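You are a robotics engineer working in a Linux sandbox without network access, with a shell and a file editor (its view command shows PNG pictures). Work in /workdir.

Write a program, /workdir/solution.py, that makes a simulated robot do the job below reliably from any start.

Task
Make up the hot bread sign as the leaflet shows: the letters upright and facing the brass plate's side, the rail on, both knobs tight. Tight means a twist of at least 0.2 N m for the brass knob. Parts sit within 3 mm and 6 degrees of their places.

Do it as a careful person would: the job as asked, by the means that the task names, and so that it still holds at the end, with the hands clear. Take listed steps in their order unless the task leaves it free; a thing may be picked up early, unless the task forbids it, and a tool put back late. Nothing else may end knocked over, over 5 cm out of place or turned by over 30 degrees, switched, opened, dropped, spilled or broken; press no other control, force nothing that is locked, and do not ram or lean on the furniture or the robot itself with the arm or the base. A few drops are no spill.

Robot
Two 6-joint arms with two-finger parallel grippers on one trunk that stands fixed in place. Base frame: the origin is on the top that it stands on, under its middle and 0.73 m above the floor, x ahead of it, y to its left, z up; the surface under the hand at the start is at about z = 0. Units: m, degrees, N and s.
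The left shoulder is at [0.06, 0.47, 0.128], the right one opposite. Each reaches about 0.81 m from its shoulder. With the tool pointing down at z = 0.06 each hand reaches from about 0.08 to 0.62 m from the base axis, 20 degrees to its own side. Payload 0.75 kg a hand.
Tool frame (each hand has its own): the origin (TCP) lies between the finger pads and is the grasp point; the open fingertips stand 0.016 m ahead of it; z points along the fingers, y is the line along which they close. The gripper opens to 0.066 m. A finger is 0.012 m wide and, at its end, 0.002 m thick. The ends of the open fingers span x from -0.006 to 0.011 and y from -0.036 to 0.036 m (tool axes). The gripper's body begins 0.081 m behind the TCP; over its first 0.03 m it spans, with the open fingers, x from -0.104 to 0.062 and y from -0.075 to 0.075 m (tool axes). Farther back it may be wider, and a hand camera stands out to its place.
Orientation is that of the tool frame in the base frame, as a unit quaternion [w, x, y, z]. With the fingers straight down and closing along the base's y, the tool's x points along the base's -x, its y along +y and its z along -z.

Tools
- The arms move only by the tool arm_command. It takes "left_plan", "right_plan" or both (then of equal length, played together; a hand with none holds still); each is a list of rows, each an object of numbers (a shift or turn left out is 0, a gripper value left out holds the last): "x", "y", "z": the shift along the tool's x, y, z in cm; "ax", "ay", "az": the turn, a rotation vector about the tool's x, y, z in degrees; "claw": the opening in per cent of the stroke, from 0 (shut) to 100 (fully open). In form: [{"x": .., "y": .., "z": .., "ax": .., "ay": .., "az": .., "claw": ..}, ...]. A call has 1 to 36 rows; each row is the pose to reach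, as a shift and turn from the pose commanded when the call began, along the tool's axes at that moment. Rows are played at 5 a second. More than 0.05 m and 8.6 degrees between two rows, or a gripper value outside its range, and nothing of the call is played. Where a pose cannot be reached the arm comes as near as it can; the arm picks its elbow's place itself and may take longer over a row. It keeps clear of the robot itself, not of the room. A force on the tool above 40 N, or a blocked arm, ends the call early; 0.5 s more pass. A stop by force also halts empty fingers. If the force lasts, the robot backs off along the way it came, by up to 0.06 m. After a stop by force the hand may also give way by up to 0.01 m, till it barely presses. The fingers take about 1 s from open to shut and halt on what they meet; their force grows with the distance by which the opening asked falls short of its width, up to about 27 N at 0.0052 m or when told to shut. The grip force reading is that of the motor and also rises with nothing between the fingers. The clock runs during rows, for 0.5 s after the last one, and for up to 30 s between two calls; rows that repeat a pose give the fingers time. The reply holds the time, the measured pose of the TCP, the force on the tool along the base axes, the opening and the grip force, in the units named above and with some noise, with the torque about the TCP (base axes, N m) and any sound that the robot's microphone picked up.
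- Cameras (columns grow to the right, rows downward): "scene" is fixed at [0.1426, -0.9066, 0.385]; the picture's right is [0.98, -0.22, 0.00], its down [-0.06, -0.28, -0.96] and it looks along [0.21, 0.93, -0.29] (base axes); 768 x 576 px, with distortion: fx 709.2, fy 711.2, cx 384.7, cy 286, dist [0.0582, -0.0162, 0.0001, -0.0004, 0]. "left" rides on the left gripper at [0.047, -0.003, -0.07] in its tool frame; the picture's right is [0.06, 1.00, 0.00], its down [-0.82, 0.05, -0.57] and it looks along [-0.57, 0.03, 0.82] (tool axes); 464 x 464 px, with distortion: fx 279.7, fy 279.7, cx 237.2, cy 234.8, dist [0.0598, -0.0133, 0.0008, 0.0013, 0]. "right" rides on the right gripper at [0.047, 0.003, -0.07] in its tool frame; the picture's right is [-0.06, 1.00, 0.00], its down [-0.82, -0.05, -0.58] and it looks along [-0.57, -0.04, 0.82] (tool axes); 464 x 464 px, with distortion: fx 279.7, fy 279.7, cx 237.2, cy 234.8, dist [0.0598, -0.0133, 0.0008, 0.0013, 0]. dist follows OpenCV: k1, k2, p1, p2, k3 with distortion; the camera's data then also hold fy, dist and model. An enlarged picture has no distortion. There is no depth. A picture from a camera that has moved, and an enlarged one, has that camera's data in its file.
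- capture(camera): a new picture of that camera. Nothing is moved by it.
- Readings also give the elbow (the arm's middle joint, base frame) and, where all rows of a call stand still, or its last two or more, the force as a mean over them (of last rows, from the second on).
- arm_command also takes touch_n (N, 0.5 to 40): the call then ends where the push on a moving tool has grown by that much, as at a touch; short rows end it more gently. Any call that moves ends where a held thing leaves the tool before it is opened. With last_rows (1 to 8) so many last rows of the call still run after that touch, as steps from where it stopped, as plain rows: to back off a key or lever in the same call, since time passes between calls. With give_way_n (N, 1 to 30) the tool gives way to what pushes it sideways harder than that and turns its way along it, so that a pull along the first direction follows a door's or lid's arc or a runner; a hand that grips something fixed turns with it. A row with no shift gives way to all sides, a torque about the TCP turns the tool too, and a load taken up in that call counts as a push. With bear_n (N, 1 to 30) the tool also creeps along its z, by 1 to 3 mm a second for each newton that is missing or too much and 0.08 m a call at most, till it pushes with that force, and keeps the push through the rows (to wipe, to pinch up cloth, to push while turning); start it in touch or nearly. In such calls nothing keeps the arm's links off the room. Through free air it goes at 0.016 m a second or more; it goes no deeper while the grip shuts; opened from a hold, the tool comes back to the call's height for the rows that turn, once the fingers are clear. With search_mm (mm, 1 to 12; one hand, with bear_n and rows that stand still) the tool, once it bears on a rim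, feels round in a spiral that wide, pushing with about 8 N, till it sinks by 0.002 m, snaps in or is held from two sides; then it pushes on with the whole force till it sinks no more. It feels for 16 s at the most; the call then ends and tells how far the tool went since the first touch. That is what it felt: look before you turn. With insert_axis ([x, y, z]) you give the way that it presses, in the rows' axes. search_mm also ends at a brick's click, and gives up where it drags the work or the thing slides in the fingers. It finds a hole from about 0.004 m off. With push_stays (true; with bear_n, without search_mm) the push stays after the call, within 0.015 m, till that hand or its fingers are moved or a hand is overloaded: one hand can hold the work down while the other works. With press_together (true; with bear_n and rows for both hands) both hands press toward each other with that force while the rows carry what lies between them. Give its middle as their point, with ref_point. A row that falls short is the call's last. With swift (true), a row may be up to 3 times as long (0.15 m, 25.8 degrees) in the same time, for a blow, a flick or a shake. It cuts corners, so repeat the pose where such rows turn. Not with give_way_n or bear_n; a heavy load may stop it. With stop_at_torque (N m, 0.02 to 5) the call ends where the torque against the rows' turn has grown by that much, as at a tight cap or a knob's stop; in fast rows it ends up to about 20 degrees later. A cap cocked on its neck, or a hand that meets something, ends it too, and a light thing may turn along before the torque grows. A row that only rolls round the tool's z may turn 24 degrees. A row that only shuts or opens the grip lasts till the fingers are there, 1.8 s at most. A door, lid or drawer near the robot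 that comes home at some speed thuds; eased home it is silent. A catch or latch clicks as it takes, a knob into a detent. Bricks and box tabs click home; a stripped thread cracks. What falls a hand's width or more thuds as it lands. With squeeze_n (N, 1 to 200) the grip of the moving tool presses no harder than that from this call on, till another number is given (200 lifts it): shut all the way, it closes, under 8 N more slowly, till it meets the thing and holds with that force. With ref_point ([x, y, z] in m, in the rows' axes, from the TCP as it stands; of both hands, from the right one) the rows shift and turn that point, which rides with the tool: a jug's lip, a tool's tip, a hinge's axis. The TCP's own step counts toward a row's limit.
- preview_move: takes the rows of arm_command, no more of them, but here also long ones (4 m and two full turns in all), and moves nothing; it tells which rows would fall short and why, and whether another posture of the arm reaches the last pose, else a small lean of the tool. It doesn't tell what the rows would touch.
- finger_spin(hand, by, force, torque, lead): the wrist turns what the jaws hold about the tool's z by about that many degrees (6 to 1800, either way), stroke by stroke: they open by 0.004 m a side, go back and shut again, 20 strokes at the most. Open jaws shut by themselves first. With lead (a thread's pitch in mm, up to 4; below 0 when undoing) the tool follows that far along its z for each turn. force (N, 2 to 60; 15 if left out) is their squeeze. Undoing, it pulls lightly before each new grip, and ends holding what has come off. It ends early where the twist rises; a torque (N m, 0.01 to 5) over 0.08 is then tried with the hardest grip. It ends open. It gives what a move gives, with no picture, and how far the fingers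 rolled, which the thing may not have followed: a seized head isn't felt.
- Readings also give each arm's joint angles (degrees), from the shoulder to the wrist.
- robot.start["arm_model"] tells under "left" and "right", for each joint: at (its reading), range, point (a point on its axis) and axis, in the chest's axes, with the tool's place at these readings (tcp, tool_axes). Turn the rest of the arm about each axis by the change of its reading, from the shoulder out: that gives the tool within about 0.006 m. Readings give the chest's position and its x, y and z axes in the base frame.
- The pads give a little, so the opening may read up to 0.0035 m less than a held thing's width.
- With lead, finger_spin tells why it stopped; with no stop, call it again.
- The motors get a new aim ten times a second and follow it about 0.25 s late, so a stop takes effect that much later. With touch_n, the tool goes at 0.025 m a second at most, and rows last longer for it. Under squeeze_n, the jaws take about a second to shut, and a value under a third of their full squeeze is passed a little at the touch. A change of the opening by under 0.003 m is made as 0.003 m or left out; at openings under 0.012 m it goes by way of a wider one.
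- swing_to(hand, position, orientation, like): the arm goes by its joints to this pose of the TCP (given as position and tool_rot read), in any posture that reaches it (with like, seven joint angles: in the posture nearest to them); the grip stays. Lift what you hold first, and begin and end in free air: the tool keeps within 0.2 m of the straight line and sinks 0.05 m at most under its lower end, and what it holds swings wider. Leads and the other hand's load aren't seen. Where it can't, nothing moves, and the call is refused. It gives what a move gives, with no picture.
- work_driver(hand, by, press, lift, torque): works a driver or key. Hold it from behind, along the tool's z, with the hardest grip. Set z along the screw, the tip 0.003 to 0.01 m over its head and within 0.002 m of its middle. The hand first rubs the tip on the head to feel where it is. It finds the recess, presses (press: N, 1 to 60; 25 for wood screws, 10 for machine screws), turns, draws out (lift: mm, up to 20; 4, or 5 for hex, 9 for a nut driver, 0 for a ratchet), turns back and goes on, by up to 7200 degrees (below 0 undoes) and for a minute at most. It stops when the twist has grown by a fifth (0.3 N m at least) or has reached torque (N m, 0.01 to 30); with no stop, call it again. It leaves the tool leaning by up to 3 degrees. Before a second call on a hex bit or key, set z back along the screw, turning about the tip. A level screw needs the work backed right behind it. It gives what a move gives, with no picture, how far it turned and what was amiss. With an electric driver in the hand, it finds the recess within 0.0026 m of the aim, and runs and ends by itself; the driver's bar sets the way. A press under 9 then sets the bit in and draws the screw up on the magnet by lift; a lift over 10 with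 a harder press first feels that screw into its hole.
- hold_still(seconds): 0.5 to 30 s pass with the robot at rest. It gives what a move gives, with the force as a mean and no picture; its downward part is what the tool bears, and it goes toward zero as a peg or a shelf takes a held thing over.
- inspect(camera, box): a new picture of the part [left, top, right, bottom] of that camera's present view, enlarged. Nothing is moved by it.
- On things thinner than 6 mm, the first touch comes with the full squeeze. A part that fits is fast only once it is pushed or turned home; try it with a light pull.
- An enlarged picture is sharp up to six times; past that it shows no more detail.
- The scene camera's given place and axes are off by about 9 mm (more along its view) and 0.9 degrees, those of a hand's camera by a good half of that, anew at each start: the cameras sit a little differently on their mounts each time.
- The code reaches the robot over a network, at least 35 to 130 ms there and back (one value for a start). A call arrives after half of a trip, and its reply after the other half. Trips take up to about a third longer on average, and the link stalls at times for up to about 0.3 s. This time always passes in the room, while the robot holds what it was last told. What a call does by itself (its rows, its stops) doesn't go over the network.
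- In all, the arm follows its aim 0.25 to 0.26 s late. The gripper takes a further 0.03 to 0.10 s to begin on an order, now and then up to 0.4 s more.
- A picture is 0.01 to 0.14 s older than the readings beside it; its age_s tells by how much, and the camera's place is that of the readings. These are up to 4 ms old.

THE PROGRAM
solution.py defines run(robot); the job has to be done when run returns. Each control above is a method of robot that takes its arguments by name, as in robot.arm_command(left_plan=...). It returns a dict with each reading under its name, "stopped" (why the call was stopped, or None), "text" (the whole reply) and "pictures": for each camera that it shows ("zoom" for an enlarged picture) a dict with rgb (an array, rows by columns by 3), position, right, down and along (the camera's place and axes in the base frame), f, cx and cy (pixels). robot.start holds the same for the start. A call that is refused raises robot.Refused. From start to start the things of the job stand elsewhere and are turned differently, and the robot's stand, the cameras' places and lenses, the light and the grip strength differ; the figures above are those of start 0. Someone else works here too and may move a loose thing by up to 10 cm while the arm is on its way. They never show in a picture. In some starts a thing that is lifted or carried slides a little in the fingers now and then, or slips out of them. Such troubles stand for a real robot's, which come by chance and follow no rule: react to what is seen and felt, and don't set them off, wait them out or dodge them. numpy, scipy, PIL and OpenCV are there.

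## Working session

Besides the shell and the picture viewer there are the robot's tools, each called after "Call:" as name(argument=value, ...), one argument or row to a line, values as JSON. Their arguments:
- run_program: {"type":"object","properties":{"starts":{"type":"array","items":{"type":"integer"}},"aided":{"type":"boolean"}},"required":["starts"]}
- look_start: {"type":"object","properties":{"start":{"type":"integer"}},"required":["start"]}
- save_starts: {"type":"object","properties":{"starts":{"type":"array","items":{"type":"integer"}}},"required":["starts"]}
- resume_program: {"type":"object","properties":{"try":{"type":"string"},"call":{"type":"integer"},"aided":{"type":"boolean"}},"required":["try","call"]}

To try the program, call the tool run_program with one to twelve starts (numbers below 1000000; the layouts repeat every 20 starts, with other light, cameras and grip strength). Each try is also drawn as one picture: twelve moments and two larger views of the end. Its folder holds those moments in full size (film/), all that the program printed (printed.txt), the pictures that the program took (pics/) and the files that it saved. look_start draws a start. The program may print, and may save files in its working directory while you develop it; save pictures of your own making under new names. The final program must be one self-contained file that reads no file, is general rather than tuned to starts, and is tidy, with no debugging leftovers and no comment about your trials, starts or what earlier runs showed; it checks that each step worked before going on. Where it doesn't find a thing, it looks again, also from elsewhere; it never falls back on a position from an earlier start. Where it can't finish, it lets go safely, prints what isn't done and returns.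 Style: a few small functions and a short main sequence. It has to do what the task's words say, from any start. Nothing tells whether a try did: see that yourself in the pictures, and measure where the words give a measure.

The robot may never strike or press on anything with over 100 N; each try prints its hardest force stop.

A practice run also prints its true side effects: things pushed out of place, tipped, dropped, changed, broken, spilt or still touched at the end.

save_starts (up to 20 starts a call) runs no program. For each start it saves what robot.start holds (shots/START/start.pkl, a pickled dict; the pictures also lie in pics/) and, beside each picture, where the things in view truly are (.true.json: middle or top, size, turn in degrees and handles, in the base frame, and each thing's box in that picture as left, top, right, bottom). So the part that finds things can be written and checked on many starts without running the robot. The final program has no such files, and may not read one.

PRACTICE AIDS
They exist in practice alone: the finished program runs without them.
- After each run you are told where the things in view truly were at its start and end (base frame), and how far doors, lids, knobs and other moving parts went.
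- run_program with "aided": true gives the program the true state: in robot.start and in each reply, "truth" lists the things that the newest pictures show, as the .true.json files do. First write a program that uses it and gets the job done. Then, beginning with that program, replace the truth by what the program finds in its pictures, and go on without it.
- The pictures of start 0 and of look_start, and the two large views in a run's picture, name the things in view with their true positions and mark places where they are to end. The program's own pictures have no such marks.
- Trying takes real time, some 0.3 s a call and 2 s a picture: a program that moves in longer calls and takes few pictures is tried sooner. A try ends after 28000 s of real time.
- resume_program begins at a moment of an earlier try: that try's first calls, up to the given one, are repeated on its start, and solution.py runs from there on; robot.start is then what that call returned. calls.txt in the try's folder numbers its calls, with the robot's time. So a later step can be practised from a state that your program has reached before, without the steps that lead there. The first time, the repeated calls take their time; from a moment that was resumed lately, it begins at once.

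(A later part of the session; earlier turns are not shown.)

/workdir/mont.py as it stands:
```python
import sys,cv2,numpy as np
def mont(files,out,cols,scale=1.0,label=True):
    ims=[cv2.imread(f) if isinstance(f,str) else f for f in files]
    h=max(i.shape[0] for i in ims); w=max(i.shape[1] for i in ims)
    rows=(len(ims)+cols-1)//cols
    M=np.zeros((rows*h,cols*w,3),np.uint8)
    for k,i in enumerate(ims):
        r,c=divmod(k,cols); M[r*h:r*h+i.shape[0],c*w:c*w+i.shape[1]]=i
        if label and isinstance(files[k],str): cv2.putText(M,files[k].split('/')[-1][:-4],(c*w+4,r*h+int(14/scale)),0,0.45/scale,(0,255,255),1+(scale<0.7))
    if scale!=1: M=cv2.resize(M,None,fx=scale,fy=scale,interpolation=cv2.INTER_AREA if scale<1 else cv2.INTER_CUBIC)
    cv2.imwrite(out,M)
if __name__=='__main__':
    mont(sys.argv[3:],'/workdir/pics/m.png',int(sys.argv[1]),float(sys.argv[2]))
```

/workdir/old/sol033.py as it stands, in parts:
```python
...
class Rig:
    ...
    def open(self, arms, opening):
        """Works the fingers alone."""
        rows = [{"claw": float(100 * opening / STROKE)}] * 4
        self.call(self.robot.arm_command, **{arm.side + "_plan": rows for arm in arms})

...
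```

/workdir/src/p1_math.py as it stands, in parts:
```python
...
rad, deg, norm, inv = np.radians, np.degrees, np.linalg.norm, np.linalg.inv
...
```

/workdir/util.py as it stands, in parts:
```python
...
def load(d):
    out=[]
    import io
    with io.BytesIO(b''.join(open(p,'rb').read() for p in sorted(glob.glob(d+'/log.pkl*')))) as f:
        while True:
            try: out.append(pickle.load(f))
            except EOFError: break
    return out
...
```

Call:
run_program(
  starts=[241,243,245,246,251,253,257,259,1042,5314,70018,900132],
)

```text
start 241: the program ran to its end; ended at 1352 s after 1068 calls; force stops 0; side effects: none; picture: runs/043_start241/film.png
truly, at the start (base frame, m): sign base middle [0.266, 0.045, 0.048], turned -74.0 degrees; letter e tile middle [0.357, 0.423, 0.035], turned -90.0 degrees; letter q tile middle [0.357, 0.377, 0.035], turned -90.0 degrees; letter t tile middle [0.417, 0.423, 0.055], turned -90.0 degrees; letter n tile middle [0.417, 0.377, 0.055], turned -90.0 degrees; letter u tile middle [0.18, -0.256, 0.035], turned -81.0 degrees; letter p tile middle [0.187, -0.302, 0.035], turned -81.0 degrees; letter o tile middle [0.239, -0.247, 0.055], turned -81.0 degrees; letter e tile middle [0.246, -0.293, 0.055], turned -81.0 degrees; accented letter a tile middle [0.253, -0.338, 0.055], turned -81.0 degrees; sign rail middle [0.436, 0.031, 0.026], turned -99.0 degrees; brass knob middle [0.181, 0.416, 0.013], turned 164.0 degrees; brass knob middle [0.512, -0.254, 0.013], turned -27.0 degrees; rail rest middle [0.436, 0.031, 0.009], turned -99.0 degrees; letter f tile middle [0.417, 0.331, 0.055], turned -90.0 degrees; letter block middle [0.217, -0.297, 0.018], turned -81.0 degrees
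truly, at the end (base frame, m): sign base middle [0.265, 0.044, 0.048], turned -74.0 degrees; letter e tile middle [0.307, -0.105, 0.045], turned -74.0 degrees; letter q tile middle [0.257, 0.067, 0.045], turned -74.0 degrees; letter t tile middle [0.297, -0.071, 0.045], turned -74.0 degrees; letter n tile middle [0.287, -0.036, 0.045], turned -74.0 degrees; letter u tile middle [0.268, 0.034, 0.045], turned -74.0 degrees; letter p tile middle [0.222, 0.193, 0.045], turned -74.0 degrees; letter o tile middle [0.242, 0.124, 0.045], turned -74.0 degrees; letter e tile middle [0.277, -0.002, 0.045], turned -74.0 degrees; accented letter a tile middle [0.232, 0.158, 0.045], turned -74.0 degrees; sign rail middle [0.265, 0.044, 0.078], turned -74.0 degrees; brass knob middle [0.212, 0.229, 0.098], turned 49.0 degrees; letter r tile middle [0.194, -0.347, 0.035], turned -82.0 degrees; letter a tile middle [0.358, 0.331, 0.035], turned -91.0 degrees; letter f tile middle [0.418, 0.331, 0.055], turned -91.0 degrees; letter block middle [0.389, 0.377, 0.018], turned -90.0 degrees
Setback: the arm fell short: stopped in row 5 (left hand): the held thing left the tool; the commanded pose is now the measured one

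start 243: the program ran to its end; ended at 1268 s after 997 calls; force stops 0; side effects: none; picture: runs/043_start243/film.png
truly, at the start (base frame, m): sign base middle [0.232, 0.102, 0.048], turned -92.0 degrees; letter e tile middle [0.238, 0.479, 0.035], turned -93.0 degrees; letter q tile middle [0.235, 0.433, 0.035], turned -93.0 degrees; letter t tile middle [0.298, 0.476, 0.055], turned -93.0 degrees; letter n tile middle [0.295, 0.43, 0.055], turned -93.0 degrees; letter u tile middle [0.188, -0.16, 0.035], turned -99.0 degrees; letter p tile middle [0.181, -0.206, 0.035], turned -99.0 degrees; letter o tile middle [0.247, -0.17, 0.055], turned -99.0 degrees; letter e tile middle [0.24, -0.215, 0.055], turned -99.0 degrees; accented letter a tile middle [0.232, -0.261, 0.055], turned -99.0 degrees; sign rail middle [0.379, 0.06, 0.026], turned -80.0 degrees; brass knob middle [0.401, 0.536, 0.013], turned -167.0 degrees; brass knob middle [0.382, -0.205, 0.013], turned 154.0 degrees; letter block middle [0.211, -0.211, 0.018], turned -99.0 degrees; letter r tile middle [0.173, -0.251, 0.035], turned -99.0 degrees; rail rest middle [0.379, 0.06, 0.009], turned -80.0 degrees
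truly, at the end (base frame, m): sign base middle [0.231, 0.103, 0.048], turned -92.0 degrees; letter e tile middle [0.225, -0.053, 0.045], turned -91.0 degrees; letter q tile middle [0.231, 0.128, 0.045], turned -92.0 degrees; letter t tile middle [0.226, -0.017, 0.045], turned -92.0 degrees; letter n tile middle [0.227, 0.019, 0.045], turned -92.0 degrees; letter u tile middle [0.23, 0.092, 0.045], turned -92.0 degrees; letter p tile middle [0.236, 0.257, 0.045], turned -92.0 degrees; letter o tile middle [0.233, 0.185, 0.045], turned -92.0 degrees; letter e tile middle [0.228, 0.055, 0.045], turned -92.0 degrees; accented letter a tile middle [0.235, 0.221, 0.045], turned -92.0 degrees; sign rail middle [0.231, 0.103, 0.078], turned -92.0 degrees; brass knob middle [0.238, 0.295, 0.098], turned 88.0 degrees; brass knob middle [0.224, -0.089, 0.098], turned -98.0 degrees; letter f tile middle [0.293, 0.384, 0.055], turned -93.0 degrees; letter a tile middle [0.233, 0.387, 0.035], turned -93.0 degrees; letter block middle [0.266, 0.432, 0.018], turned -93.0 degrees

start 245: the program ran to its end; ended at 1247 s after 985 calls; force stops 0; side effects: none; picture: runs/043_start245/film.png
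truly, at the start (base frame, m): sign base middle [0.302, -0.02, 0.048], turned -88.0 degrees; letter e tile middle [0.307, 0.394, 0.035], turned -87.0 degrees; letter q tile middle [0.309, 0.349, 0.035], turned -87.0 degrees; letter t tile middle [0.367, 0.398, 0.055], turned -87.0 degrees; letter n tile middle [0.369, 0.352, 0.055], turned -87.0 degrees; letter u tile middle [0.325, -0.305, 0.035], turned -88.0 degrees; letter p tile middle [0.327, -0.351, 0.035], turned -88.0 degrees; letter o tile middle [0.385, -0.302, 0.055], turned -88.0 degrees; letter e tile middle [0.387, -0.348, 0.055], turned -88.0 degrees; accented letter a tile middle [0.389, -0.394, 0.055], turned -88.0 degrees; sign rail middle [0.403, 0.016, 0.026], turned -95.0 degrees; brass knob middle [0.464, 0.295, 0.013], turned 23.0 degrees; brass knob middle [0.177, -0.189, 0.013], turned -74.0 degrees; rail rest middle [0.422, 0.028, 0.009], turned -86.0 degrees; letter r tile middle [0.329, -0.397, 0.035], turned -88.0 degrees; letter block middle [0.358, -0.35, 0.018], turned -88.0 degrees
truly, at the end (base frame, m): sign base middle [0.3, -0.02, 0.048], turned -88.0 degrees; letter u tile middle [0.3, -0.03, 0.045], turned -88.0 degrees; letter p tile middle [0.295, 0.135, 0.045], turned -88.0 degrees; letter o tile middle [0.297, 0.063, 0.045], turned -89.0 degrees; letter e tile middle [0.301, -0.066, 0.045], turned -88.0 degrees; accented letter a tile middle [0.296, 0.099, 0.045], turned -88.0 degrees; sign rail middle [0.3, -0.019, 0.078], turned -88.0 degrees; brass knob middle [0.294, 0.172, 0.098], turned -13.0 degrees; brass knob middle [0.305, -0.211, 0.098], turned -122.0 degrees; letter r tile middle [0.33, -0.397, 0.035], turned -88.0 degrees; letter f tile middle [0.372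, 0.306, 0.055], turned -87.0 degrees; letter a tile middle [0.312, 0.303, 0.035], turned -87.0 degrees; letter block middle [0.359, -0.35, 0.018], turned -88.0 degrees; letter block middle [0.34, 0.35, 0.018], turned -87.0 degrees

start 246: the program ran to its end; ended at 1410 s after 1152 calls; force stops 0; side effects: none; picture: runs/043_start246/film.png
truly, at the start (base frame, m): sign base middle [0.331, -0.004, 0.048], turned -91.0 degrees; letter e tile middle [0.213, 0.376, 0.035], turned -74.0 degrees; letter q tile middle [0.226, 0.332, 0.035], turned -74.0 degrees; letter t tile middle [0.27, 0.393, 0.055], turned -74.0 degrees; letter n tile middle [0.283, 0.349, 0.055], turned -74.0 degrees; letter u tile middle [0.22, -0.342, 0.035], turned -104.0 degrees; letter p tile middle [0.209, -0.387, 0.035], turned -104.0 degrees; letter o tile middle [0.278, -0.357, 0.055], turned -104.0 degrees; letter e tile middle [0.267, -0.402, 0.055], turned -104.0 degrees; accented letter a tile middle [0.256, -0.446, 0.055], turned -104.0 degrees; sign rail middle [0.429, -0.025, 0.026], turned -87.0 degrees; brass knob middle [0.143, -0.003, 0.013], turned -7.0 degrees; brass knob middle [0.45, -0.362, 0.013], turned -107.0 degrees; rail rest middle [0.429, -0.025, 0.009], turned -87.0 degrees; letter block middle [0.239, -0.394, 0.018], turned -104.0 degrees; letter r tile middle [0.198, -0.431, 0.035], turned -104.0 degrees
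truly, at the end (base frame, m): sign base middle [0.327, -0.005, 0.048], turned -91.0 degrees; letter e tile middle [0.324, -0.159, 0.045], turned -91.0 degrees; letter q tile middle [0.327, 0.02, 0.045], turned -91.0 degrees; letter t tile middle [0.325, -0.124, 0.045], turned -91.0 degrees; letter n tile middle [0.325, -0.088, 0.045], turned -91.0 degrees; letter u tile middle [0.326, -0.015, 0.045], turned -91.0 degrees; letter p tile middle [0.329, 0.15, 0.045], turned -91.0 degrees; letter o tile middle [0.328, 0.078, 0.045], turned -91.0 degrees; letter e tile middle [0.326, -0.051, 0.045], turned -91.0 degrees; accented letter a tile middle [0.328, 0.115, 0.045], turned -91.0 degrees; sign rail middle [0.327, -0.005, 0.078], turned -91.0 degrees; brass knob middle [0.33, 0.187, 0.098], turned 76.0 degrees; brass knob middle [0.324, -0.197, 0.098], turned -62.0 degrees; letter f tile middle [0.297, 0.305, 0.055], turned -74.0 degrees; letter block middle [0.256, 0.341, 0.018], turned -74.0 degrees; letter r tile middle [0.199, -0.432, 0.035], turned -104.0 degrees
Setback: the knob is no longer where it was

start 251: the program ran to its end; ended at 1332 s after 1035 calls; force stops 0; side effects: none; picture: runs/043_start251/film.png
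truly, at the start (base frame, m): sign base middle [0.227, 0.121, 0.048], turned -87.0 degrees; letter e tile middle [0.216, 0.541, 0.035], turned -79.0 degrees; letter q tile middle [0.225, 0.496, 0.035], turned -79.0 degrees; letter t tile middle [0.274, 0.552, 0.055], turned -79.0 degrees; letter n tile middle [0.283, 0.507, 0.055], turned -79.0 degrees; letter u tile middle [0.194, -0.157, 0.035], turned -100.0 degrees; letter p tile middle [0.186, -0.202, 0.035], turned -100.0 degrees; letter o tile middle [0.253, -0.167, 0.055], turned -100.0 degrees; letter e tile middle [0.245, -0.213, 0.055], turned -100.0 degrees; accented letter a tile middle [0.237, -0.258, 0.055], turned -100.0 degrees; sign rail middle [0.351, 0.103, 0.026], turned 94.0 degrees; brass knob middle [0.002, 0.143, 0.013], turned -117.0 degrees; brass knob middle [0.357, -0.248, 0.013], turned 91.0 degrees; letter block middle [0.216, -0.208, 0.018], turned -100.0 degrees; rail rest middle [0.358, 0.122, 0.009], turned -86.0 degrees; letter r tile middle [0.178, -0.248, 0.035], turned -100.0 degrees
truly, at the end (base frame, m): sign base middle [0.226, 0.121, 0.048], turned -87.0 degrees; letter e tile middle [0.234, -0.034, 0.045], turned -87.0 degrees; letter q tile middle [0.225, 0.146, 0.045], turned -87.0 degrees; letter t tile middle [0.233, 0.003, 0.045], turned -87.0 degrees; letter n tile middle [0.23, 0.039, 0.045], turned -87.0 degrees; letter u tile middle [0.227, 0.111, 0.045], turned -87.0 degrees; letter p tile middle [0.218, 0.276, 0.045], turned -87.0 degrees; letter o tile middle [0.222, 0.204, 0.045], turned -87.0 degrees; letter e tile middle [0.228, 0.075, 0.045], turned -87.0 degrees; accented letter a tile middle [0.22, 0.24, 0.045], turned -86.0 degrees; sign rail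 middle [0.226, 0.12, 0.077], turned 93.0 degrees; brass knob middle [0.216, 0.313, 0.098], turned -149.0 degrees; brass knob middle [0.237, -0.07, 0.098], turned 53.0 degrees; letter f tile middle [0.293, 0.462, 0.055], turned -79.0 degrees; letter a tile middle [0.234, 0.451, 0.035], turned -79.0 degrees; letter block middle [0.255, 0.502, 0.018], turned -79.0 degrees

start 253: the program ran to its end; ended at 1195 s after 986 calls; force stops 0; side effects: none; picture: runs/043_start253/film.png
truly, at the start (base frame, m): sign base middle [0.271, -0.029, 0.048], turned -96.0 degrees; letter e tile middle [0.243, 0.362, 0.035], turned -75.0 degrees; letter q tile middle [0.255, 0.318, 0.035], turned -75.0 degrees; letter t tile middle [0.301, 0.378, 0.055], turned -75.0 degrees; letter n tile middle [0.313, 0.334, 0.055], turned -75.0 degrees; letter u tile middle [0.254, -0.306, 0.035], turned -86.0 degrees; letter p tile middle [0.258, -0.351, 0.035], turned -86.0 degrees; letter o tile middle [0.314, -0.301, 0.055], turned -86.0 degrees; letter e tile middle [0.318, -0.347, 0.055], turned -86.0 degrees; accented letter a tile middle [0.321, -0.393, 0.055], turned -86.0 degrees; sign rail middle [0.478, -0.026, 0.026], turned -91.0 degrees; brass knob middle [0.552, 0.267, 0.013], turned -41.0 degrees; brass knob middle [0.407, -0.187, 0.013], turned -156.0 degrees; rail rest middle [0.455, 0.0, 0.009], turned -96.0 degrees; letter a tile middle [0.267, 0.274, 0.035], turned -75.0 degrees; letter f tile middle [0.325, 0.289, 0.055], turned -75.0 degrees
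truly, at the end (base frame, m): sign base middle [0.268, -0.029, 0.048], turned -96.0 degrees; letter u tile middle [0.266, -0.04, 0.045], turned -95.0 degrees; letter p tile middle [0.283, 0.125, 0.045], turned -96.0 degrees; letter o tile middle [0.276, 0.054, 0.045], turned -96.0 degrees; letter e tile middle [0.263, -0.076, 0.045], turned -95.0 degrees; accented letter a tile middle [0.279, 0.09, 0.045], turned -96.0 degrees; sign rail middle [0.268, -0.029, 0.078], turned -96.0 degrees; brass knob middle [0.287, 0.162, 0.099], turned -60.0 degrees; brass knob middle [0.249, -0.22, 0.098], turned -144.0 degrees; letter r tile middle [0.262, -0.397, 0.035], turned -86.0 degrees; letter block middle [0.29, -0.349, 0.018], turned -86.0 degrees; letter f tile middle [0.325, 0.289, 0.055], turned -75.0 degrees; letter block middle [0.285, 0.326, 0.018], turned -75.0 degrees; letter a tile middle [0.267, 0.274, 0.035], turned -75.0 degrees

start 257: the program ran to its end; ended at 1175 s after 955 calls; force stops 0; side effects: none; picture: runs/043_start257/film.png
truly, at the start (base frame, m): sign base middle [0.203, 0.032, 0.048], turned -83.0 degrees; letter e tile middle [0.212, 0.414, 0.035], turned -105.0 degrees; letter q tile middle [0.201, 0.37, 0.035], turned -105.0 degrees; letter t tile middle [0.271, 0.399, 0.055], turned -105.0 degrees; letter n tile middle [0.259, 0.354, 0.055], turned -105.0 degrees; letter u tile middle [0.146, -0.256, 0.035], turned -78.0 degrees; letter p tile middle [0.156, -0.301, 0.035], turned -78.0 degrees; letter o tile middle [0.205, -0.244, 0.055], turned -78.0 degrees; letter e tile middle [0.215, -0.288, 0.055], turned -78.0 degrees; accented letter a tile middle [0.224, -0.333, 0.055], turned -78.0 degrees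; sign rail middle [0.34, 0.044, 0.008], turned 86.0 degrees; brass knob middle [0.513, 0.404, 0.013], turned 160.0 degrees; brass knob middle [0.522, -0.35, 0.013], turned -44.0 degrees; letter r tile middle [0.166, -0.346, 0.035], turned -78.0 degrees; letter block middle [0.186, -0.295, 0.018], turned -78.0 degrees; letter block middle [0.23, 0.362, 0.018], turned -105.0 degrees
truly, at the end (base frame, m): sign base middle [0.201, 0.031, 0.048], turned -84.0 degrees; letter e tile middle [0.218, -0.124, 0.045], turned -84.0 degrees; letter q tile middle [0.198, 0.056, 0.045], turned -84.0 degrees; letter t tile middle [0.214, -0.088, 0.045], turned -84.0 degrees; letter n tile middle [0.21, -0.051, 0.045], turned -84.0 degrees; letter u tile middle [0.202, 0.02, 0.045], turned -83.0 degrees; letter p tile middle [0.183, 0.185, 0.045], turned -84.0 degrees; letter o tile middle [0.191, 0.113, 0.045], turned -83.0 degrees; accented letter a tile middle [0.187, 0.149, 0.045], turned -83.0 degrees; sign rail middle [0.201, 0.03, 0.078], turned 96.0 degrees; brass knob middle [0.179, 0.221, 0.098], turned 152.0 degrees; brass knob middle [0.223, -0.16, 0.098], turned -48.0 degrees; letter f tile middle [0.248, 0.31, 0.055], turned -105.0 degrees; letter block middle [0.231, 0.362, 0.018], turned -105.0 degrees; letter r tile middle [0.166, -0.346, 0.035], turned -78.0 degrees; letter a tile middle [0.19, 0.325, 0.035], turned -105.0 degrees

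start 259: the program ran to its end; ended at 1491 s after 1197 calls; force stops 0; side effects: none; picture: runs/043_start259/film.png
truly, at the start (base frame, m): sign base middle [0.245, 0.0, 0.048], turned -79.0 degrees; letter e tile middle [0.16, 0.351, 0.035], turned -62.0 degrees; letter q tile middle [0.182, 0.31, 0.035], turned -62.0 degrees; letter t tile middle [0.213, 0.379, 0.055], turned -62.0 degrees; letter n tile middle [0.235, 0.339, 0.055], turned -62.0 degrees; letter u tile middle [0.283, -0.285, 0.035], turned -113.0 degrees; letter p tile middle [0.265, -0.327, 0.035], turned -113.0 degrees; letter o tile middle [0.338, -0.309, 0.055], turned -113.0 degrees; letter e tile middle [0.32, -0.351, 0.055], turned -113.0 degrees; accented letter a tile middle [0.301, -0.393, 0.055], turned -113.0 degrees; sign rail middle [0.464, 0.093, 0.008], turned -91.0 degrees; brass knob middle [0.428, 0.36, 0.013], turned 173.0 degrees; brass knob middle [0.415, -0.288, 0.013], turned -138.0 degrees; rail rest middle [0.402, 0.06, 0.009], turned -94.0 degrees; letter r tile middle [0.246, -0.369, 0.035], turned -113.0 degrees; letter block middle [0.293, -0.339, 0.018], turned -113.0 degrees
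truly, at the end (base frame, m): sign base middle [0.244, 0.0, 0.048], turned -80.0 degrees; letter q tile middle [0.239, 0.024, 0.045], turned -79.0 degrees; letter u tile middle [0.246, -0.011, 0.045], turned -79.0 degrees; letter p tile middle [0.215, 0.152, 0.045], turned -80.0 degrees; letter o tile middle [0.228, 0.082, 0.045], turned -79.0 degrees; letter e tile middle [0.252, -0.047, 0.045], turned -79.0 degrees; accented letter a tile middle [0.222, 0.116, 0.045], turned -79.0 degrees; sign rail middle [0.244, 0.0, 0.078], turned -80.0 degrees; brass knob middle [0.209, 0.189, 0.098], turned 72.0 degrees; brass knob middle [0.279, -0.189, 0.098], turned -169.0 degrees; letter r tile middle [0.247, -0.369, 0.035], turned -114.0 degrees; letter f tile middle [0.256, 0.298, 0.055], turned -62.0 degrees; letter block middle [0.293, -0.339, 0.018], turned -114.0 degrees; letter block middle [0.209, 0.325, 0.018], turned -62.0 degrees; letter a tile middle [0.203, 0.27, 0.035], turned -62.0 degrees

start 1042: the program ran to its end; ended at 1128 s after 899 calls; force stops 0; side effects: none; picture: runs/043_start1042/film.png
truly, at the start (base frame, m): sign base middle [0.25, 0.021, 0.048], turned 73.0 degrees; letter e tile middle [0.307, 0.442, 0.035], turned -79.0 degrees; letter q tile middle [0.316, 0.397, 0.035], turned -79.0 degrees; letter t tile middle [0.366, 0.453, 0.055], turned -79.0 degrees; letter n tile middle [0.375, 0.408, 0.055], turned -79.0 degrees; letter u tile middle [0.376, -0.315, 0.035], turned -53.0 degrees; letter p tile middle [0.403, -0.352, 0.035], turned -53.0 degrees; letter o tile middle [0.424, -0.279, 0.055], turned -53.0 degrees; letter e tile middle [0.451, -0.316, 0.055], turned -53.0 degrees; accented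 letter a tile middle [0.479, -0.353, 0.055], turned -53.0 degrees; sign rail middle [0.417, 0.07, 0.026], turned -88.0 degrees; brass knob middle [0.498, 0.157, 0.013], turned 89.0 degrees; brass knob middle [0.185, -0.422, 0.013], turned 96.0 degrees; letter r tile middle [0.43, -0.388, 0.035], turned -53.0 degrees; letter block middle [0.428, -0.333, 0.018], turned -53.0 degrees; letter block middle [0.346, 0.402, 0.018], turned -79.0 degrees
truly, at the end (base frame, m): sign base middle [0.249, 0.022, 0.048], turned 74.0 degrees; letter u tile middle [0.252, 0.033, 0.045], turned 75.0 degrees; letter p tile middle [0.206, -0.127, 0.045], turned 74.0 degrees; letter o tile middle [0.226, -0.057, 0.045], turned 74.0 degrees; letter e tile middle [0.292, 0.171, 0.045], turned 74.0 degrees; accented letter a tile middle [0.216, -0.092, 0.045], turned 74.0 degrees; sign rail middle [0.249, 0.022, 0.077], turned -106.0 degrees; brass knob middle [0.302, 0.206, 0.098], turned 149.0 degrees; brass knob middle [0.195, -0.162, 0.098], turned -58.0 degrees; letter f tile middle [0.384, 0.363, 0.055], turned -79.0 degrees; letter a tile middle [0.325, 0.351, 0.035], turned -79.0 degrees; letter block middle [0.346, 0.402, 0.018], turned -79.0 degrees; letter r tile middle [0.431, -0.388, 0.035], turned -54.0 degrees; letter block middle [0.428, -0.333, 0.018], turned -54.0 degrees

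start 5314: the program ran to its end; ended at 1371 s after 1096 calls; force stops 0; side effects: none; picture: runs/043_start5314/film.png
truly, at the start (base frame, m): sign base middle [0.293, -0.024, 0.048], turned -90.0 degrees; letter e tile middle [0.256, 0.34, 0.035], turned -55.0 degrees; letter q tile middle [0.283, 0.302, 0.035], turned -55.0 degrees; letter t tile middle [0.305, 0.374, 0.055], turned -55.0 degrees; letter n tile middle [0.332, 0.337, 0.055], turned -55.0 degrees; letter u tile middle [0.226, -0.368, 0.035], turned -86.0 degrees; letter p tile middle [0.23, -0.414, 0.035], turned -86.0 degrees; letter o tile middle [0.286, -0.364, 0.055], turned -86.0 degrees; letter e tile middle [0.29, -0.41, 0.055], turned -86.0 degrees; accented letter a tile middle [0.293, -0.456, 0.055], turned -86.0 degrees; sign rail middle [0.509, 0.044, 0.008], turned -91.0 degrees; brass knob middle [0.573, 0.262, 0.013], turned 131.0 degrees; brass knob middle [0.365, -0.111, 0.013], turned -90.0 degrees; rail rest middle [0.433, -0.055, 0.009], turned -90.0 degrees; letter a tile middle [0.309, 0.265, 0.035], turned -55.0 degrees; letter block middle [0.26, -0.412, 0.018], turned -86.0 degrees
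truly, at the end (base frame, m): sign base middle [0.291, -0.024, 0.048], turned -90.0 degrees; letter e tile middle [0.291, -0.179, 0.045], turned -90.0 degrees; letter q tile middle [0.291, 0.001, 0.045], turned -90.0 degrees; letter t tile middle [0.291, -0.143, 0.045], turned -90.0 degrees; letter n tile middle [0.291, -0.107, 0.045], turned -90.0 degrees; letter u tile middle [0.291, -0.035, 0.045], turned -90.0 degrees; letter p tile middle [0.29, 0.131, 0.045], turned -90.0 degrees; letter o tile middle [0.29, 0.059, 0.045], turned -90.0 degrees; letter e tile middle [0.291, -0.071, 0.045], turned -90.0 degrees; accented letter a tile middle [0.29, 0.095, 0.045], turned -90.0 degrees; sign rail middle [0.291, -0.024, 0.077], turned 90.0 degrees; brass knob middle [0.291, 0.168, 0.098], turned 179.0 degrees; brass knob middle [0.292, -0.216, 0.098], turned 160.0 degrees; letter r tile middle [0.234, -0.46, 0.035], turned -86.0 degrees; letter block middle [0.261, -0.412, 0.018], turned -86.0 degrees; letter f tile middle [0.358, 0.299, 0.055], turned -55.0 degrees

start 70018: the program ran to its end; ended at 1193 s after 951 calls; force stops 0; side effects: none; picture: runs/043_start70018/film.png
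truly, at the start (base frame, m): sign base middle [0.273, -0.004, 0.048], turned -85.0 degrees; letter e tile middle [0.295, 0.387, 0.035], turned -72.0 degrees; letter q tile middle [0.31, 0.344, 0.035], turned -72.0 degrees; letter t tile middle [0.352, 0.406, 0.055], turned -72.0 degrees; letter n tile middle [0.367, 0.362, 0.055], turned -72.0 degrees; letter u tile middle [0.336, -0.298, 0.035], turned -124.0 degrees; letter p tile middle [0.311, -0.336, 0.035], turned -124.0 degrees; letter o tile middle [0.386, -0.331, 0.055], turned -124.0 degrees; letter e tile middle [0.36, -0.37, 0.055], turned -124.0 degrees; accented letter a tile middle [0.335, -0.408, 0.055], turned -124.0 degrees; sign rail middle [0.158, -0.037, 0.008], turned -91.0 degrees; brass knob middle [0.538, 0.304, 0.013], turned 4.0 degrees; brass knob middle [0.394, -0.18, 0.013], turned -7.0 degrees; rail rest middle [0.38, 0.02, 0.009], turned -90.0 degrees; leaflet middle [0.596, 0.037, 0.133], turned -86.0 degrees; letter a tile middle [0.324, 0.3, 0.035], turned -72.0 degrees
truly, at the end (base frame, m): sign base middle [0.272, -0.005, 0.048], turned -86.0 degrees; letter q tile middle [0.27, 0.02, 0.045], turned -85.0 degrees; letter u tile middle [0.272, -0.016, 0.045], turned -86.0 degrees; letter p tile middle [0.26, 0.15, 0.045], turned -86.0 degrees; letter o tile middle [0.265, 0.078, 0.045], turned -86.0 degrees; letter e tile middle [0.275, -0.052, 0.045], turned -86.0 degrees; accented letter a tile middle [0.263, 0.114, 0.045], turned -85.0 degrees; sign rail middle [0.272, -0.005, 0.077], turned -86.0 degrees; brass knob middle [0.258, 0.187, 0.098], turned -35.0 degrees; brass knob middle [0.286, -0.196, 0.098], turned -28.0 degrees; letter r tile middle [0.285, -0.374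, 0.035], turned -124.0 degrees; letter f tile middle [0.381, 0.319, 0.055], turned -72.0 degrees; letter block middle [0.336, -0.353, 0.018], turned -124.0 degrees; letter block middle [0.339, 0.353, 0.018], turned -72.0 degrees; letter a tile middle [0.324, 0.3, 0.035], turned -72.0 degrees

start 900132: the program ran to its end; ended at 1231 s after 1016 calls; force stops 0; side effects: none; picture: runs/043_start900132/film.png
truly, at the start (base frame, m): sign base middle [0.276, -0.008, 0.048], turned -89.0 degrees; letter e tile middle [0.204, 0.417, 0.035], turned -74.0 degrees; letter q tile middle [0.217, 0.373, 0.035], turned -74.0 degrees; letter t tile middle [0.262, 0.434, 0.055], turned -74.0 degrees; letter n tile middle [0.274, 0.39, 0.055], turned -74.0 degrees; letter u tile middle [0.21, -0.319, 0.035], turned -88.0 degrees; letter p tile middle [0.212, -0.365, 0.035], turned -88.0 degrees; letter o tile middle [0.27, -0.317, 0.055], turned -88.0 degrees; letter e tile middle [0.272, -0.362, 0.055], turned -88.0 degrees; accented letter a tile middle [0.274, -0.408, 0.055], turned -88.0 degrees; sign rail middle [0.172, -0.028, 0.008], turned 89.0 degrees; brass knob middle [0.357, 0.268, 0.013], turned -25.0 degrees; brass knob middle [0.495, -0.268, 0.013], turned -13.0 degrees; rail rest middle [0.38, 0.02, 0.009], turned -90.0 degrees; leaflet middle [0.532, 0.034, 0.133], turned -91.0 degrees; letter block middle [0.243, -0.364, 0.018], turned -88.0 degrees
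truly, at the end (base frame, m): sign base middle [0.274, -0.008, 0.048], turned -90.0 degrees; letter e tile middle [0.275, -0.162, 0.045], turned -90.0 degrees; letter q tile middle [0.274, 0.017, 0.045], turned -90.0 degrees; letter t tile middle [0.275, -0.127, 0.045], turned -90.0 degrees; letter n tile middle [0.274, -0.09, 0.045], turned -90.0 degrees; letter u tile middle [0.274, -0.019, 0.045], turned -90.0 degrees; letter p tile middle [0.273, 0.147, 0.045], turned -89.0 degrees; letter o tile middle [0.273, 0.076, 0.045], turned -90.0 degrees; letter e tile middle [0.274, -0.054, 0.045], turned -90.0 degrees; accented letter a tile middle [0.273, 0.111, 0.045], turned -90.0 degrees; sign rail middle [0.274, -0.009, 0.077], turned 90.0 degrees; brass knob middle [0.273, 0.184, 0.098], turned -99.0 degrees; brass knob middle [0.275, -0.2, 0.098], turned 89.0 degrees; letter f tile middle [0.287, 0.345, 0.055], turned -74.0 degrees; letter block middle [0.246, 0.381, 0.018], turned -74.0 degrees; letter a tile middle [0.229, 0.329, 0.035], turned -74.0 degrees
```

```bash
cd /workdir && cat > hid.py <<'EOF'
import sys,glob,json,cv2,numpy as np
from mont import mont
B={'241':(.265,.044,-74),'245':(.3,-.02,-88),'253':(.268,-.029,-96),'257':(.201,.031,-84),'259':(.244,0,-80),'1042':(.249,.022,74),'70018':(.272,-.005,-86)}
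out=[]
for s,(x,y,a) in B.items():
    ax=np.array([np.cos(np.radians(a)),np.sin(np.radians(a)),0]); p=np.array([x,y,.045])+.155*ax
    best=None
    for f in sorted(glob.glob(f'runs/043_start{s}/pics/*t.json'),key=lambda f:int(f.split('/')[-1].split('_')[0])):
        c=json.load(open(f)); d=p-np.array(c['position']); r=np.linalg.norm(d)
        if abs(c['position'][2]-.29)<.02 and d@c['along']/r>.82 and .1<np.linalg.norm(d[:2])<.21 and abs(d@ax)<.12: best=f
    im=cv2.imread(best[:-5]+'.png'); cv2.putText(im,s+' '+best.split('/')[-1][:-5],(4,455),0,.6,(0,255,255),2); out.append(im)
f=sorted(glob.glob('runs/043_start241/pics/*right.png'),key=lambda f:int(f.split('/')[-1].split('_')[0]))[-1]
im=cv2.imread(f); cv2.putText(im,'241 '+f.split('/')[-1],(4,455),0,.6,(0,255,255),2); out.append(im)
mont(out,'pics/m.png',4,.85)
EOF
python hid.py
```

```text
(no output)
```

View /workdir/pics/m.png

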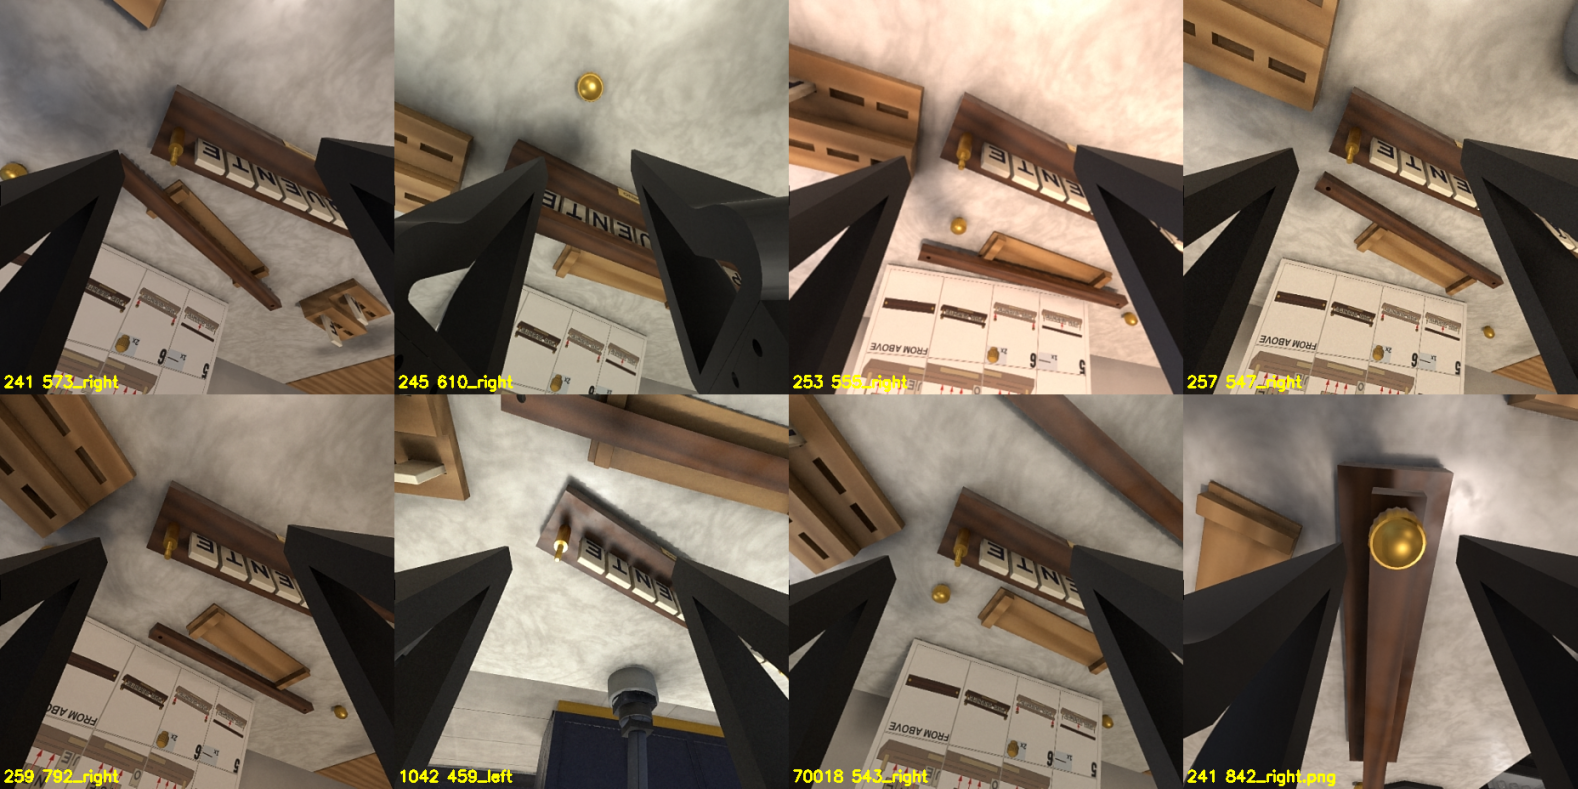

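View /workdir/runs/043_start241/film.png

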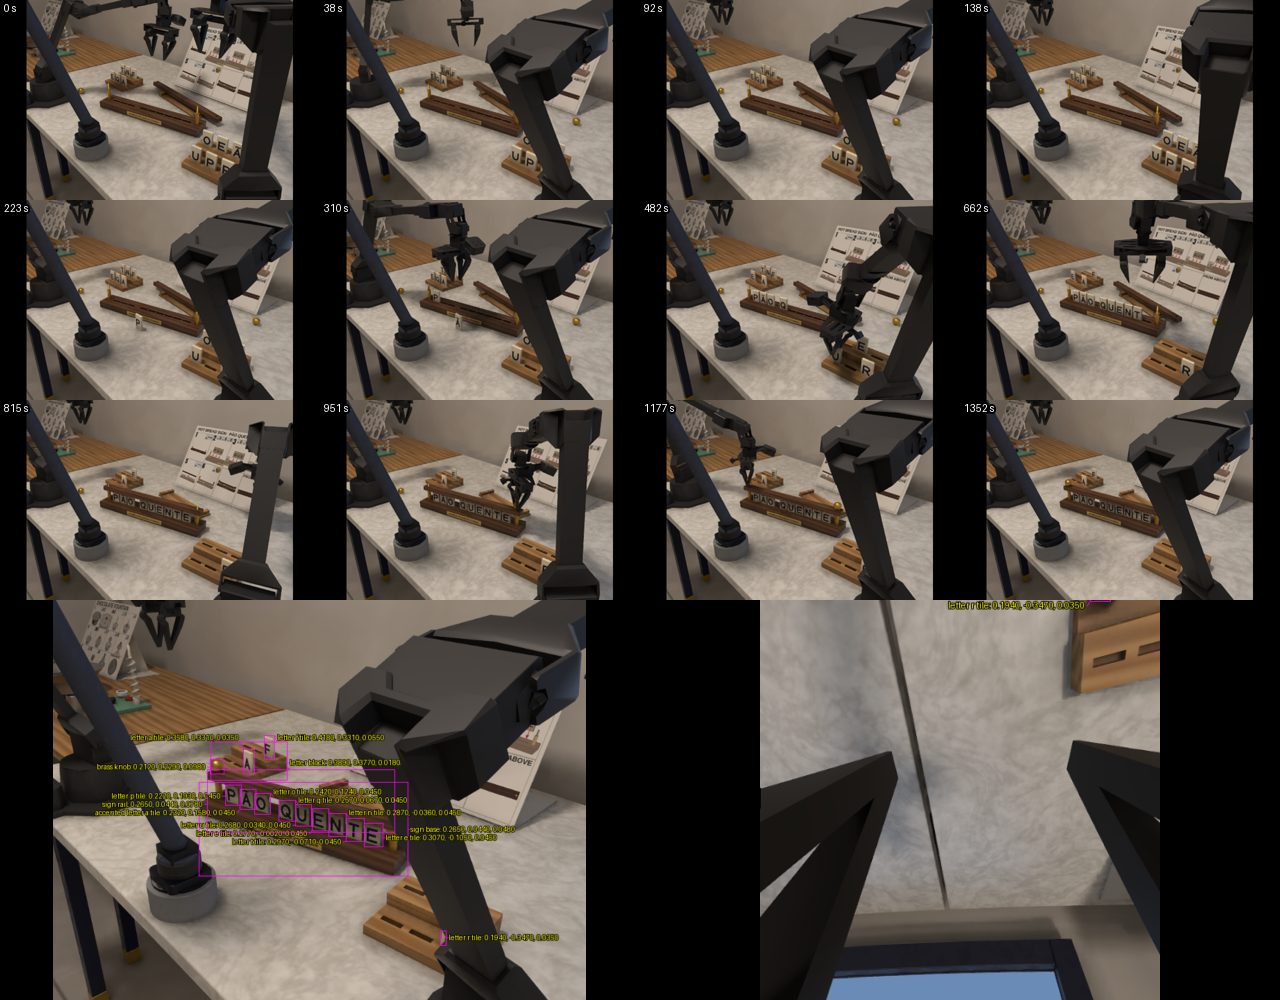

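```bash
cd /workdir && cat > hid2.py <<'EOF'
import sys,glob,json,cv2,numpy as np
from mont import mont
B={'245':(.3,-.02,-88),'253':(.268,-.029,-96),'1042':(.249,.022,74)}
out=[]; num=lambda f:int(f.split('/')[-1].split('_')[0])
for s,(x,y,a) in B.items():
    ax=np.array([np.cos(np.radians(a)),np.sin(np.radians(a)),0]); p=np.array([x,y,.045])-.025*ax
    best=None
    for f in sorted(glob.glob(f'runs/043_start{s}/pics/*t.json'),key=num):
        c=json.load(open(f)); d=p-np.array(c['position']); r=np.linalg.norm(d)
        if abs(c['position'][2]-.29)<.02 and d@c['along']/r>.82 and .1<np.linalg.norm(d[:2])<.23 and abs(d@c['right'])<.05: best=f
    im=cv2.imread(best[:-5]+'.png'); cv2.putText(im,s+' '+best.split('/')[-1][:-5],(4,455),0,.8,(0,255,255),2); out.append(im)
for f in [f for f in sorted(glob.glob('runs/043_start241/pics/*t.png'),key=num) if 580<num(f)<640][:9]:
    im=cv2.imread(f); cv2.putText(im,'241 '+f.split('/')[-1],(4,455),0,.8,(0,255,255),2); out.append(im)
mont(out,'pics/m.png',6,.56)
EOF
python hid2.py
```

```text
(no output)
```

View /workdir/pics/m.png

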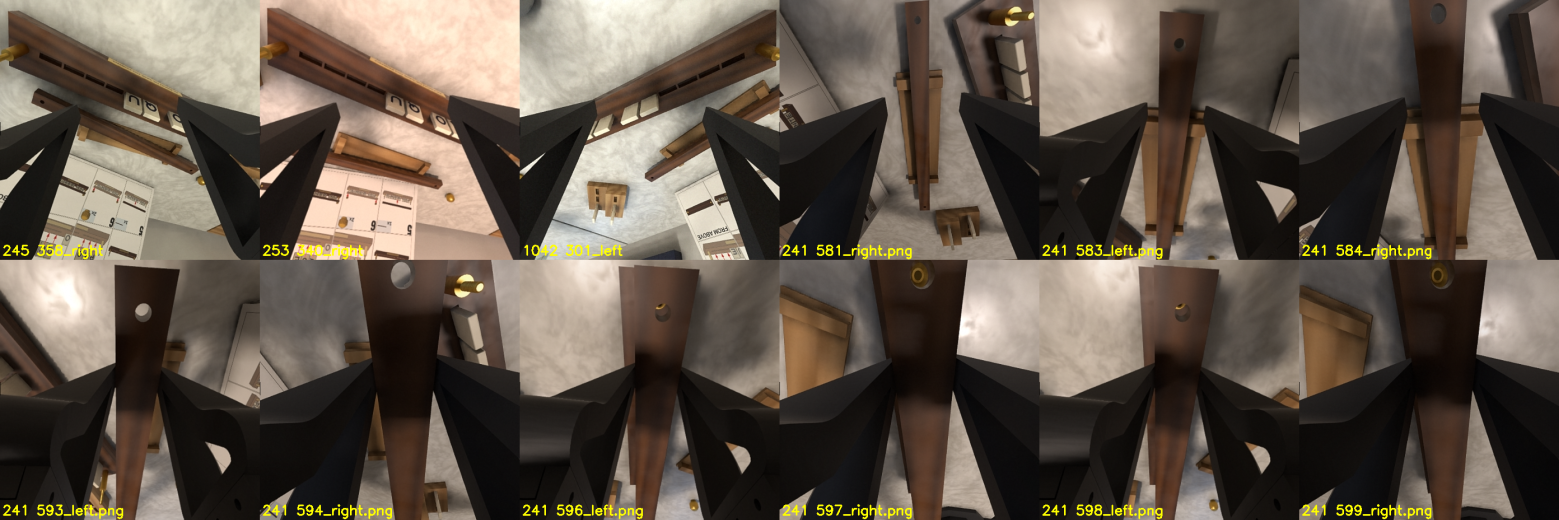

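```bash
cd /workdir && ls runs/043_start241/pics | grep png | sort -n | awk -F_ '$1>599' | tr '\n' ' ' | sed 's/.png//g'; python - <<'EOF'
import glob,cv2
from mont import mont
num=lambda f:int(f.split('/')[-1].split('_')[0]); out=[]
for f in [f for f in sorted(glob.glob('runs/043_start241/pics/*t.png'),key=num) if 599<num(f)][:12]:
    im=cv2.imread(f); cv2.putText(im,f.split('/')[-1],(4,455),0,.9,(0,255,255),2); out.append(im)
mont(out,'pics/m.png',6,.5)
EOF
```

```text
602_left 603_right 613_left 614_right 621_right 623_right 627_right 633_right 634_right 637_right 645_right 649_right 651_right 655_right 680_right 703_right 724_right 748_right 773_right 797_right 821_right 830_right 842_right 862_left 864_left 876_left 879_left 882_left 885_left 886_zoom 889_left 890_zoom 893_left 894_zoom 906_left 908_left 916_left 921_left 922_left 925_left 935_left 939_left 941_left 947_left 968_left 988_left 1008_left 1031_left 1052_left 1074_left 1099_left 1110_left 1122_left 
```

View /workdir/pics/m.png

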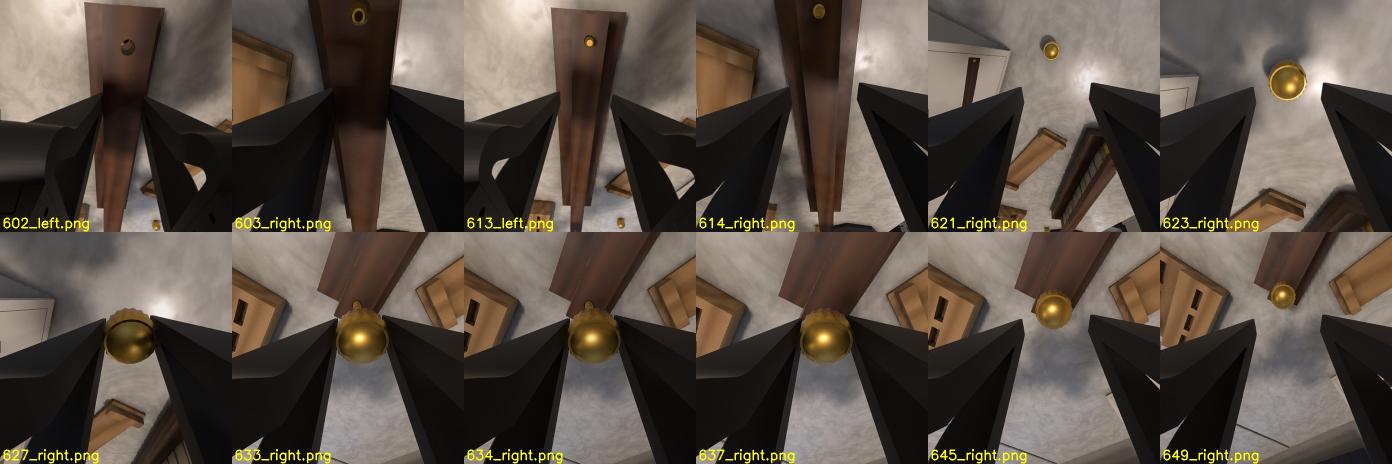

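```bash
cd /workdir && ls runs/043_start246/pics | grep png | sort -n | awk -F_ '$1>560' | tr '\n' ' ' | sed 's/.png//g'; python - <<'EOF'
import glob,cv2
from mont import mont
num=lambda f:int(f.split('/')[-1].split('_')[0]); out=[]
A=[f for f in sorted(glob.glob('runs/043_start241/pics/*.png'),key=num) if num(f) in (862,864,879,886,908,916)]
Z=sorted(glob.glob('runs/043_start246/pics/*.png'),key=num); k=[i for i,f in enumerate(Z) if 'zoom' in f and num(f)>500][0]
for f in A+Z[k-5:k+1]:
    im=cv2.resize(cv2.imread(f),(464,464)); cv2.putText(im,f[14:17]+' '+f.split('/')[-1],(4,455),0,.9,(0,255,255),2); out.append(im)
mont(out,'pics/m.png',6,.5)
EOF
```

```text
563_right 577_right 587_left 589_left 597_left 602_left 604_left 609_left 611_left 617_right 619_right 624_right 629_right 630_right 632_right 646_right 651_left 654_right 656_left 657_right 662_left 663_right 665_left 666_right 667_left 668_right 671_left 672_right 680_left 681_right 688_right 690_right 694_right 699_right 700_right 702_right 711_right 715_right 717_right 721_right 745_right 768_right 788_right 809_right 830_right 851_right 874_right 883_right 895_right 901_left 903_left 907_left 913_left 914_left 917_left 923_left 931_left 934_left 937_left 940_left 943_left 946_left 949_left 953_left 954_zoom 957_left 958_zoom 961_left 962_zoom 965_left 967_left 971_left 979_right 981_right 993_right 995_right 1000_right 1006_left 1008_left 1012_left 1017_left 1018_left 1020_left 1029_left 1033_left 1035_left 1039_left 1060_left 1084_left 1109_left 1131_left 1151_left 1172_left 1192_left 1199_left 1209_left 
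```

View /workdir/pics/m.png

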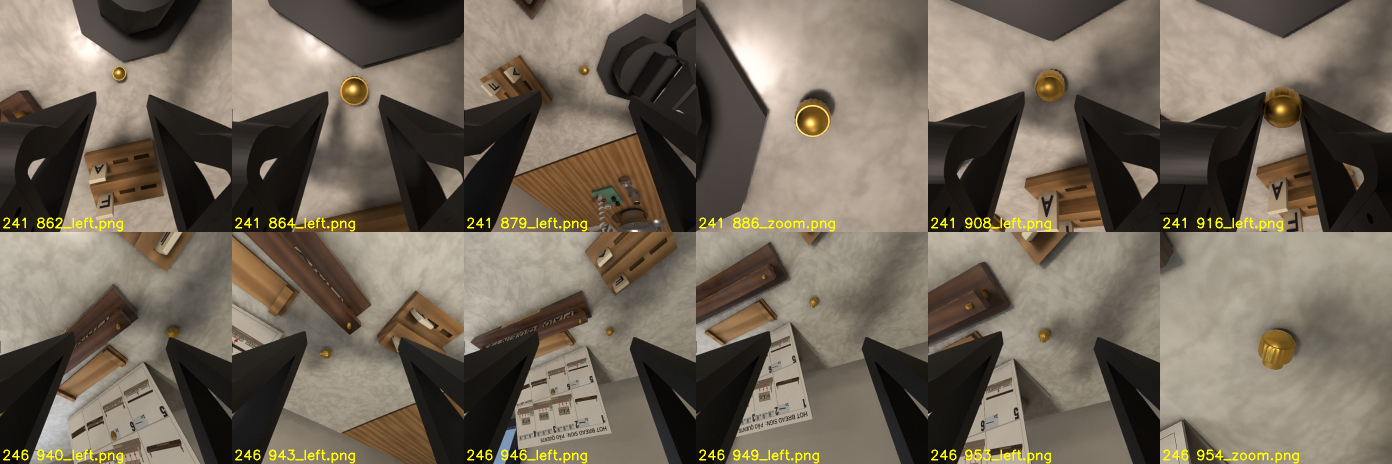

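```bash
cd /workdir && sed -n '850,885p' runs/043_start246/calls.txt | tr '\n' ';'; cd runs/043_start246/pics && python /workdir/mont.py 4 0.8 907_left.png 913_left.png 917_left.png 923_left.png 931_left.png 1018_left.png 1020_left.png 1029_left.png
```

```text
850 1050.1 s arm_command;851 1050.2 s capture;852 1051.4 s arm_command;853 1055.4 s arm_command;854 1056.2 s swing_to;855 1057.0 s arm_command;856 1057.0 s capture;857 1057.6 s capture;858 1059.3 s arm_command;859 1060.1 s arm_command;860 1060.1 s capture;861 1061.4 s arm_command;862 1063.0 s arm_command;863 1064.0 s arm_command;864 1065.3 s arm_command;865 1066.5 s arm_command;866 1066.6 s capture;867 1068.4 s arm_command;868 1069.8 s arm_command;869 1071.2 s arm_command;870 1072.4 s arm_command;871 1073.2 s swing_to;872 1075.8 s arm_command;873 1076.6 s swing_to;874 1076.7 s capture;875 1078.7 s arm_command;876 1079.5 s swing_to;877 1079.6 s capture;878 1084.5 s arm_command;879 1085.3 s swing_to;880 1085.4 s capture;881 1088.8 s arm_command;882 1089.6 s swing_to;883 1089.7 s capture;884 1093.7 s arm_command;885 1094.5 s swing_to;
```

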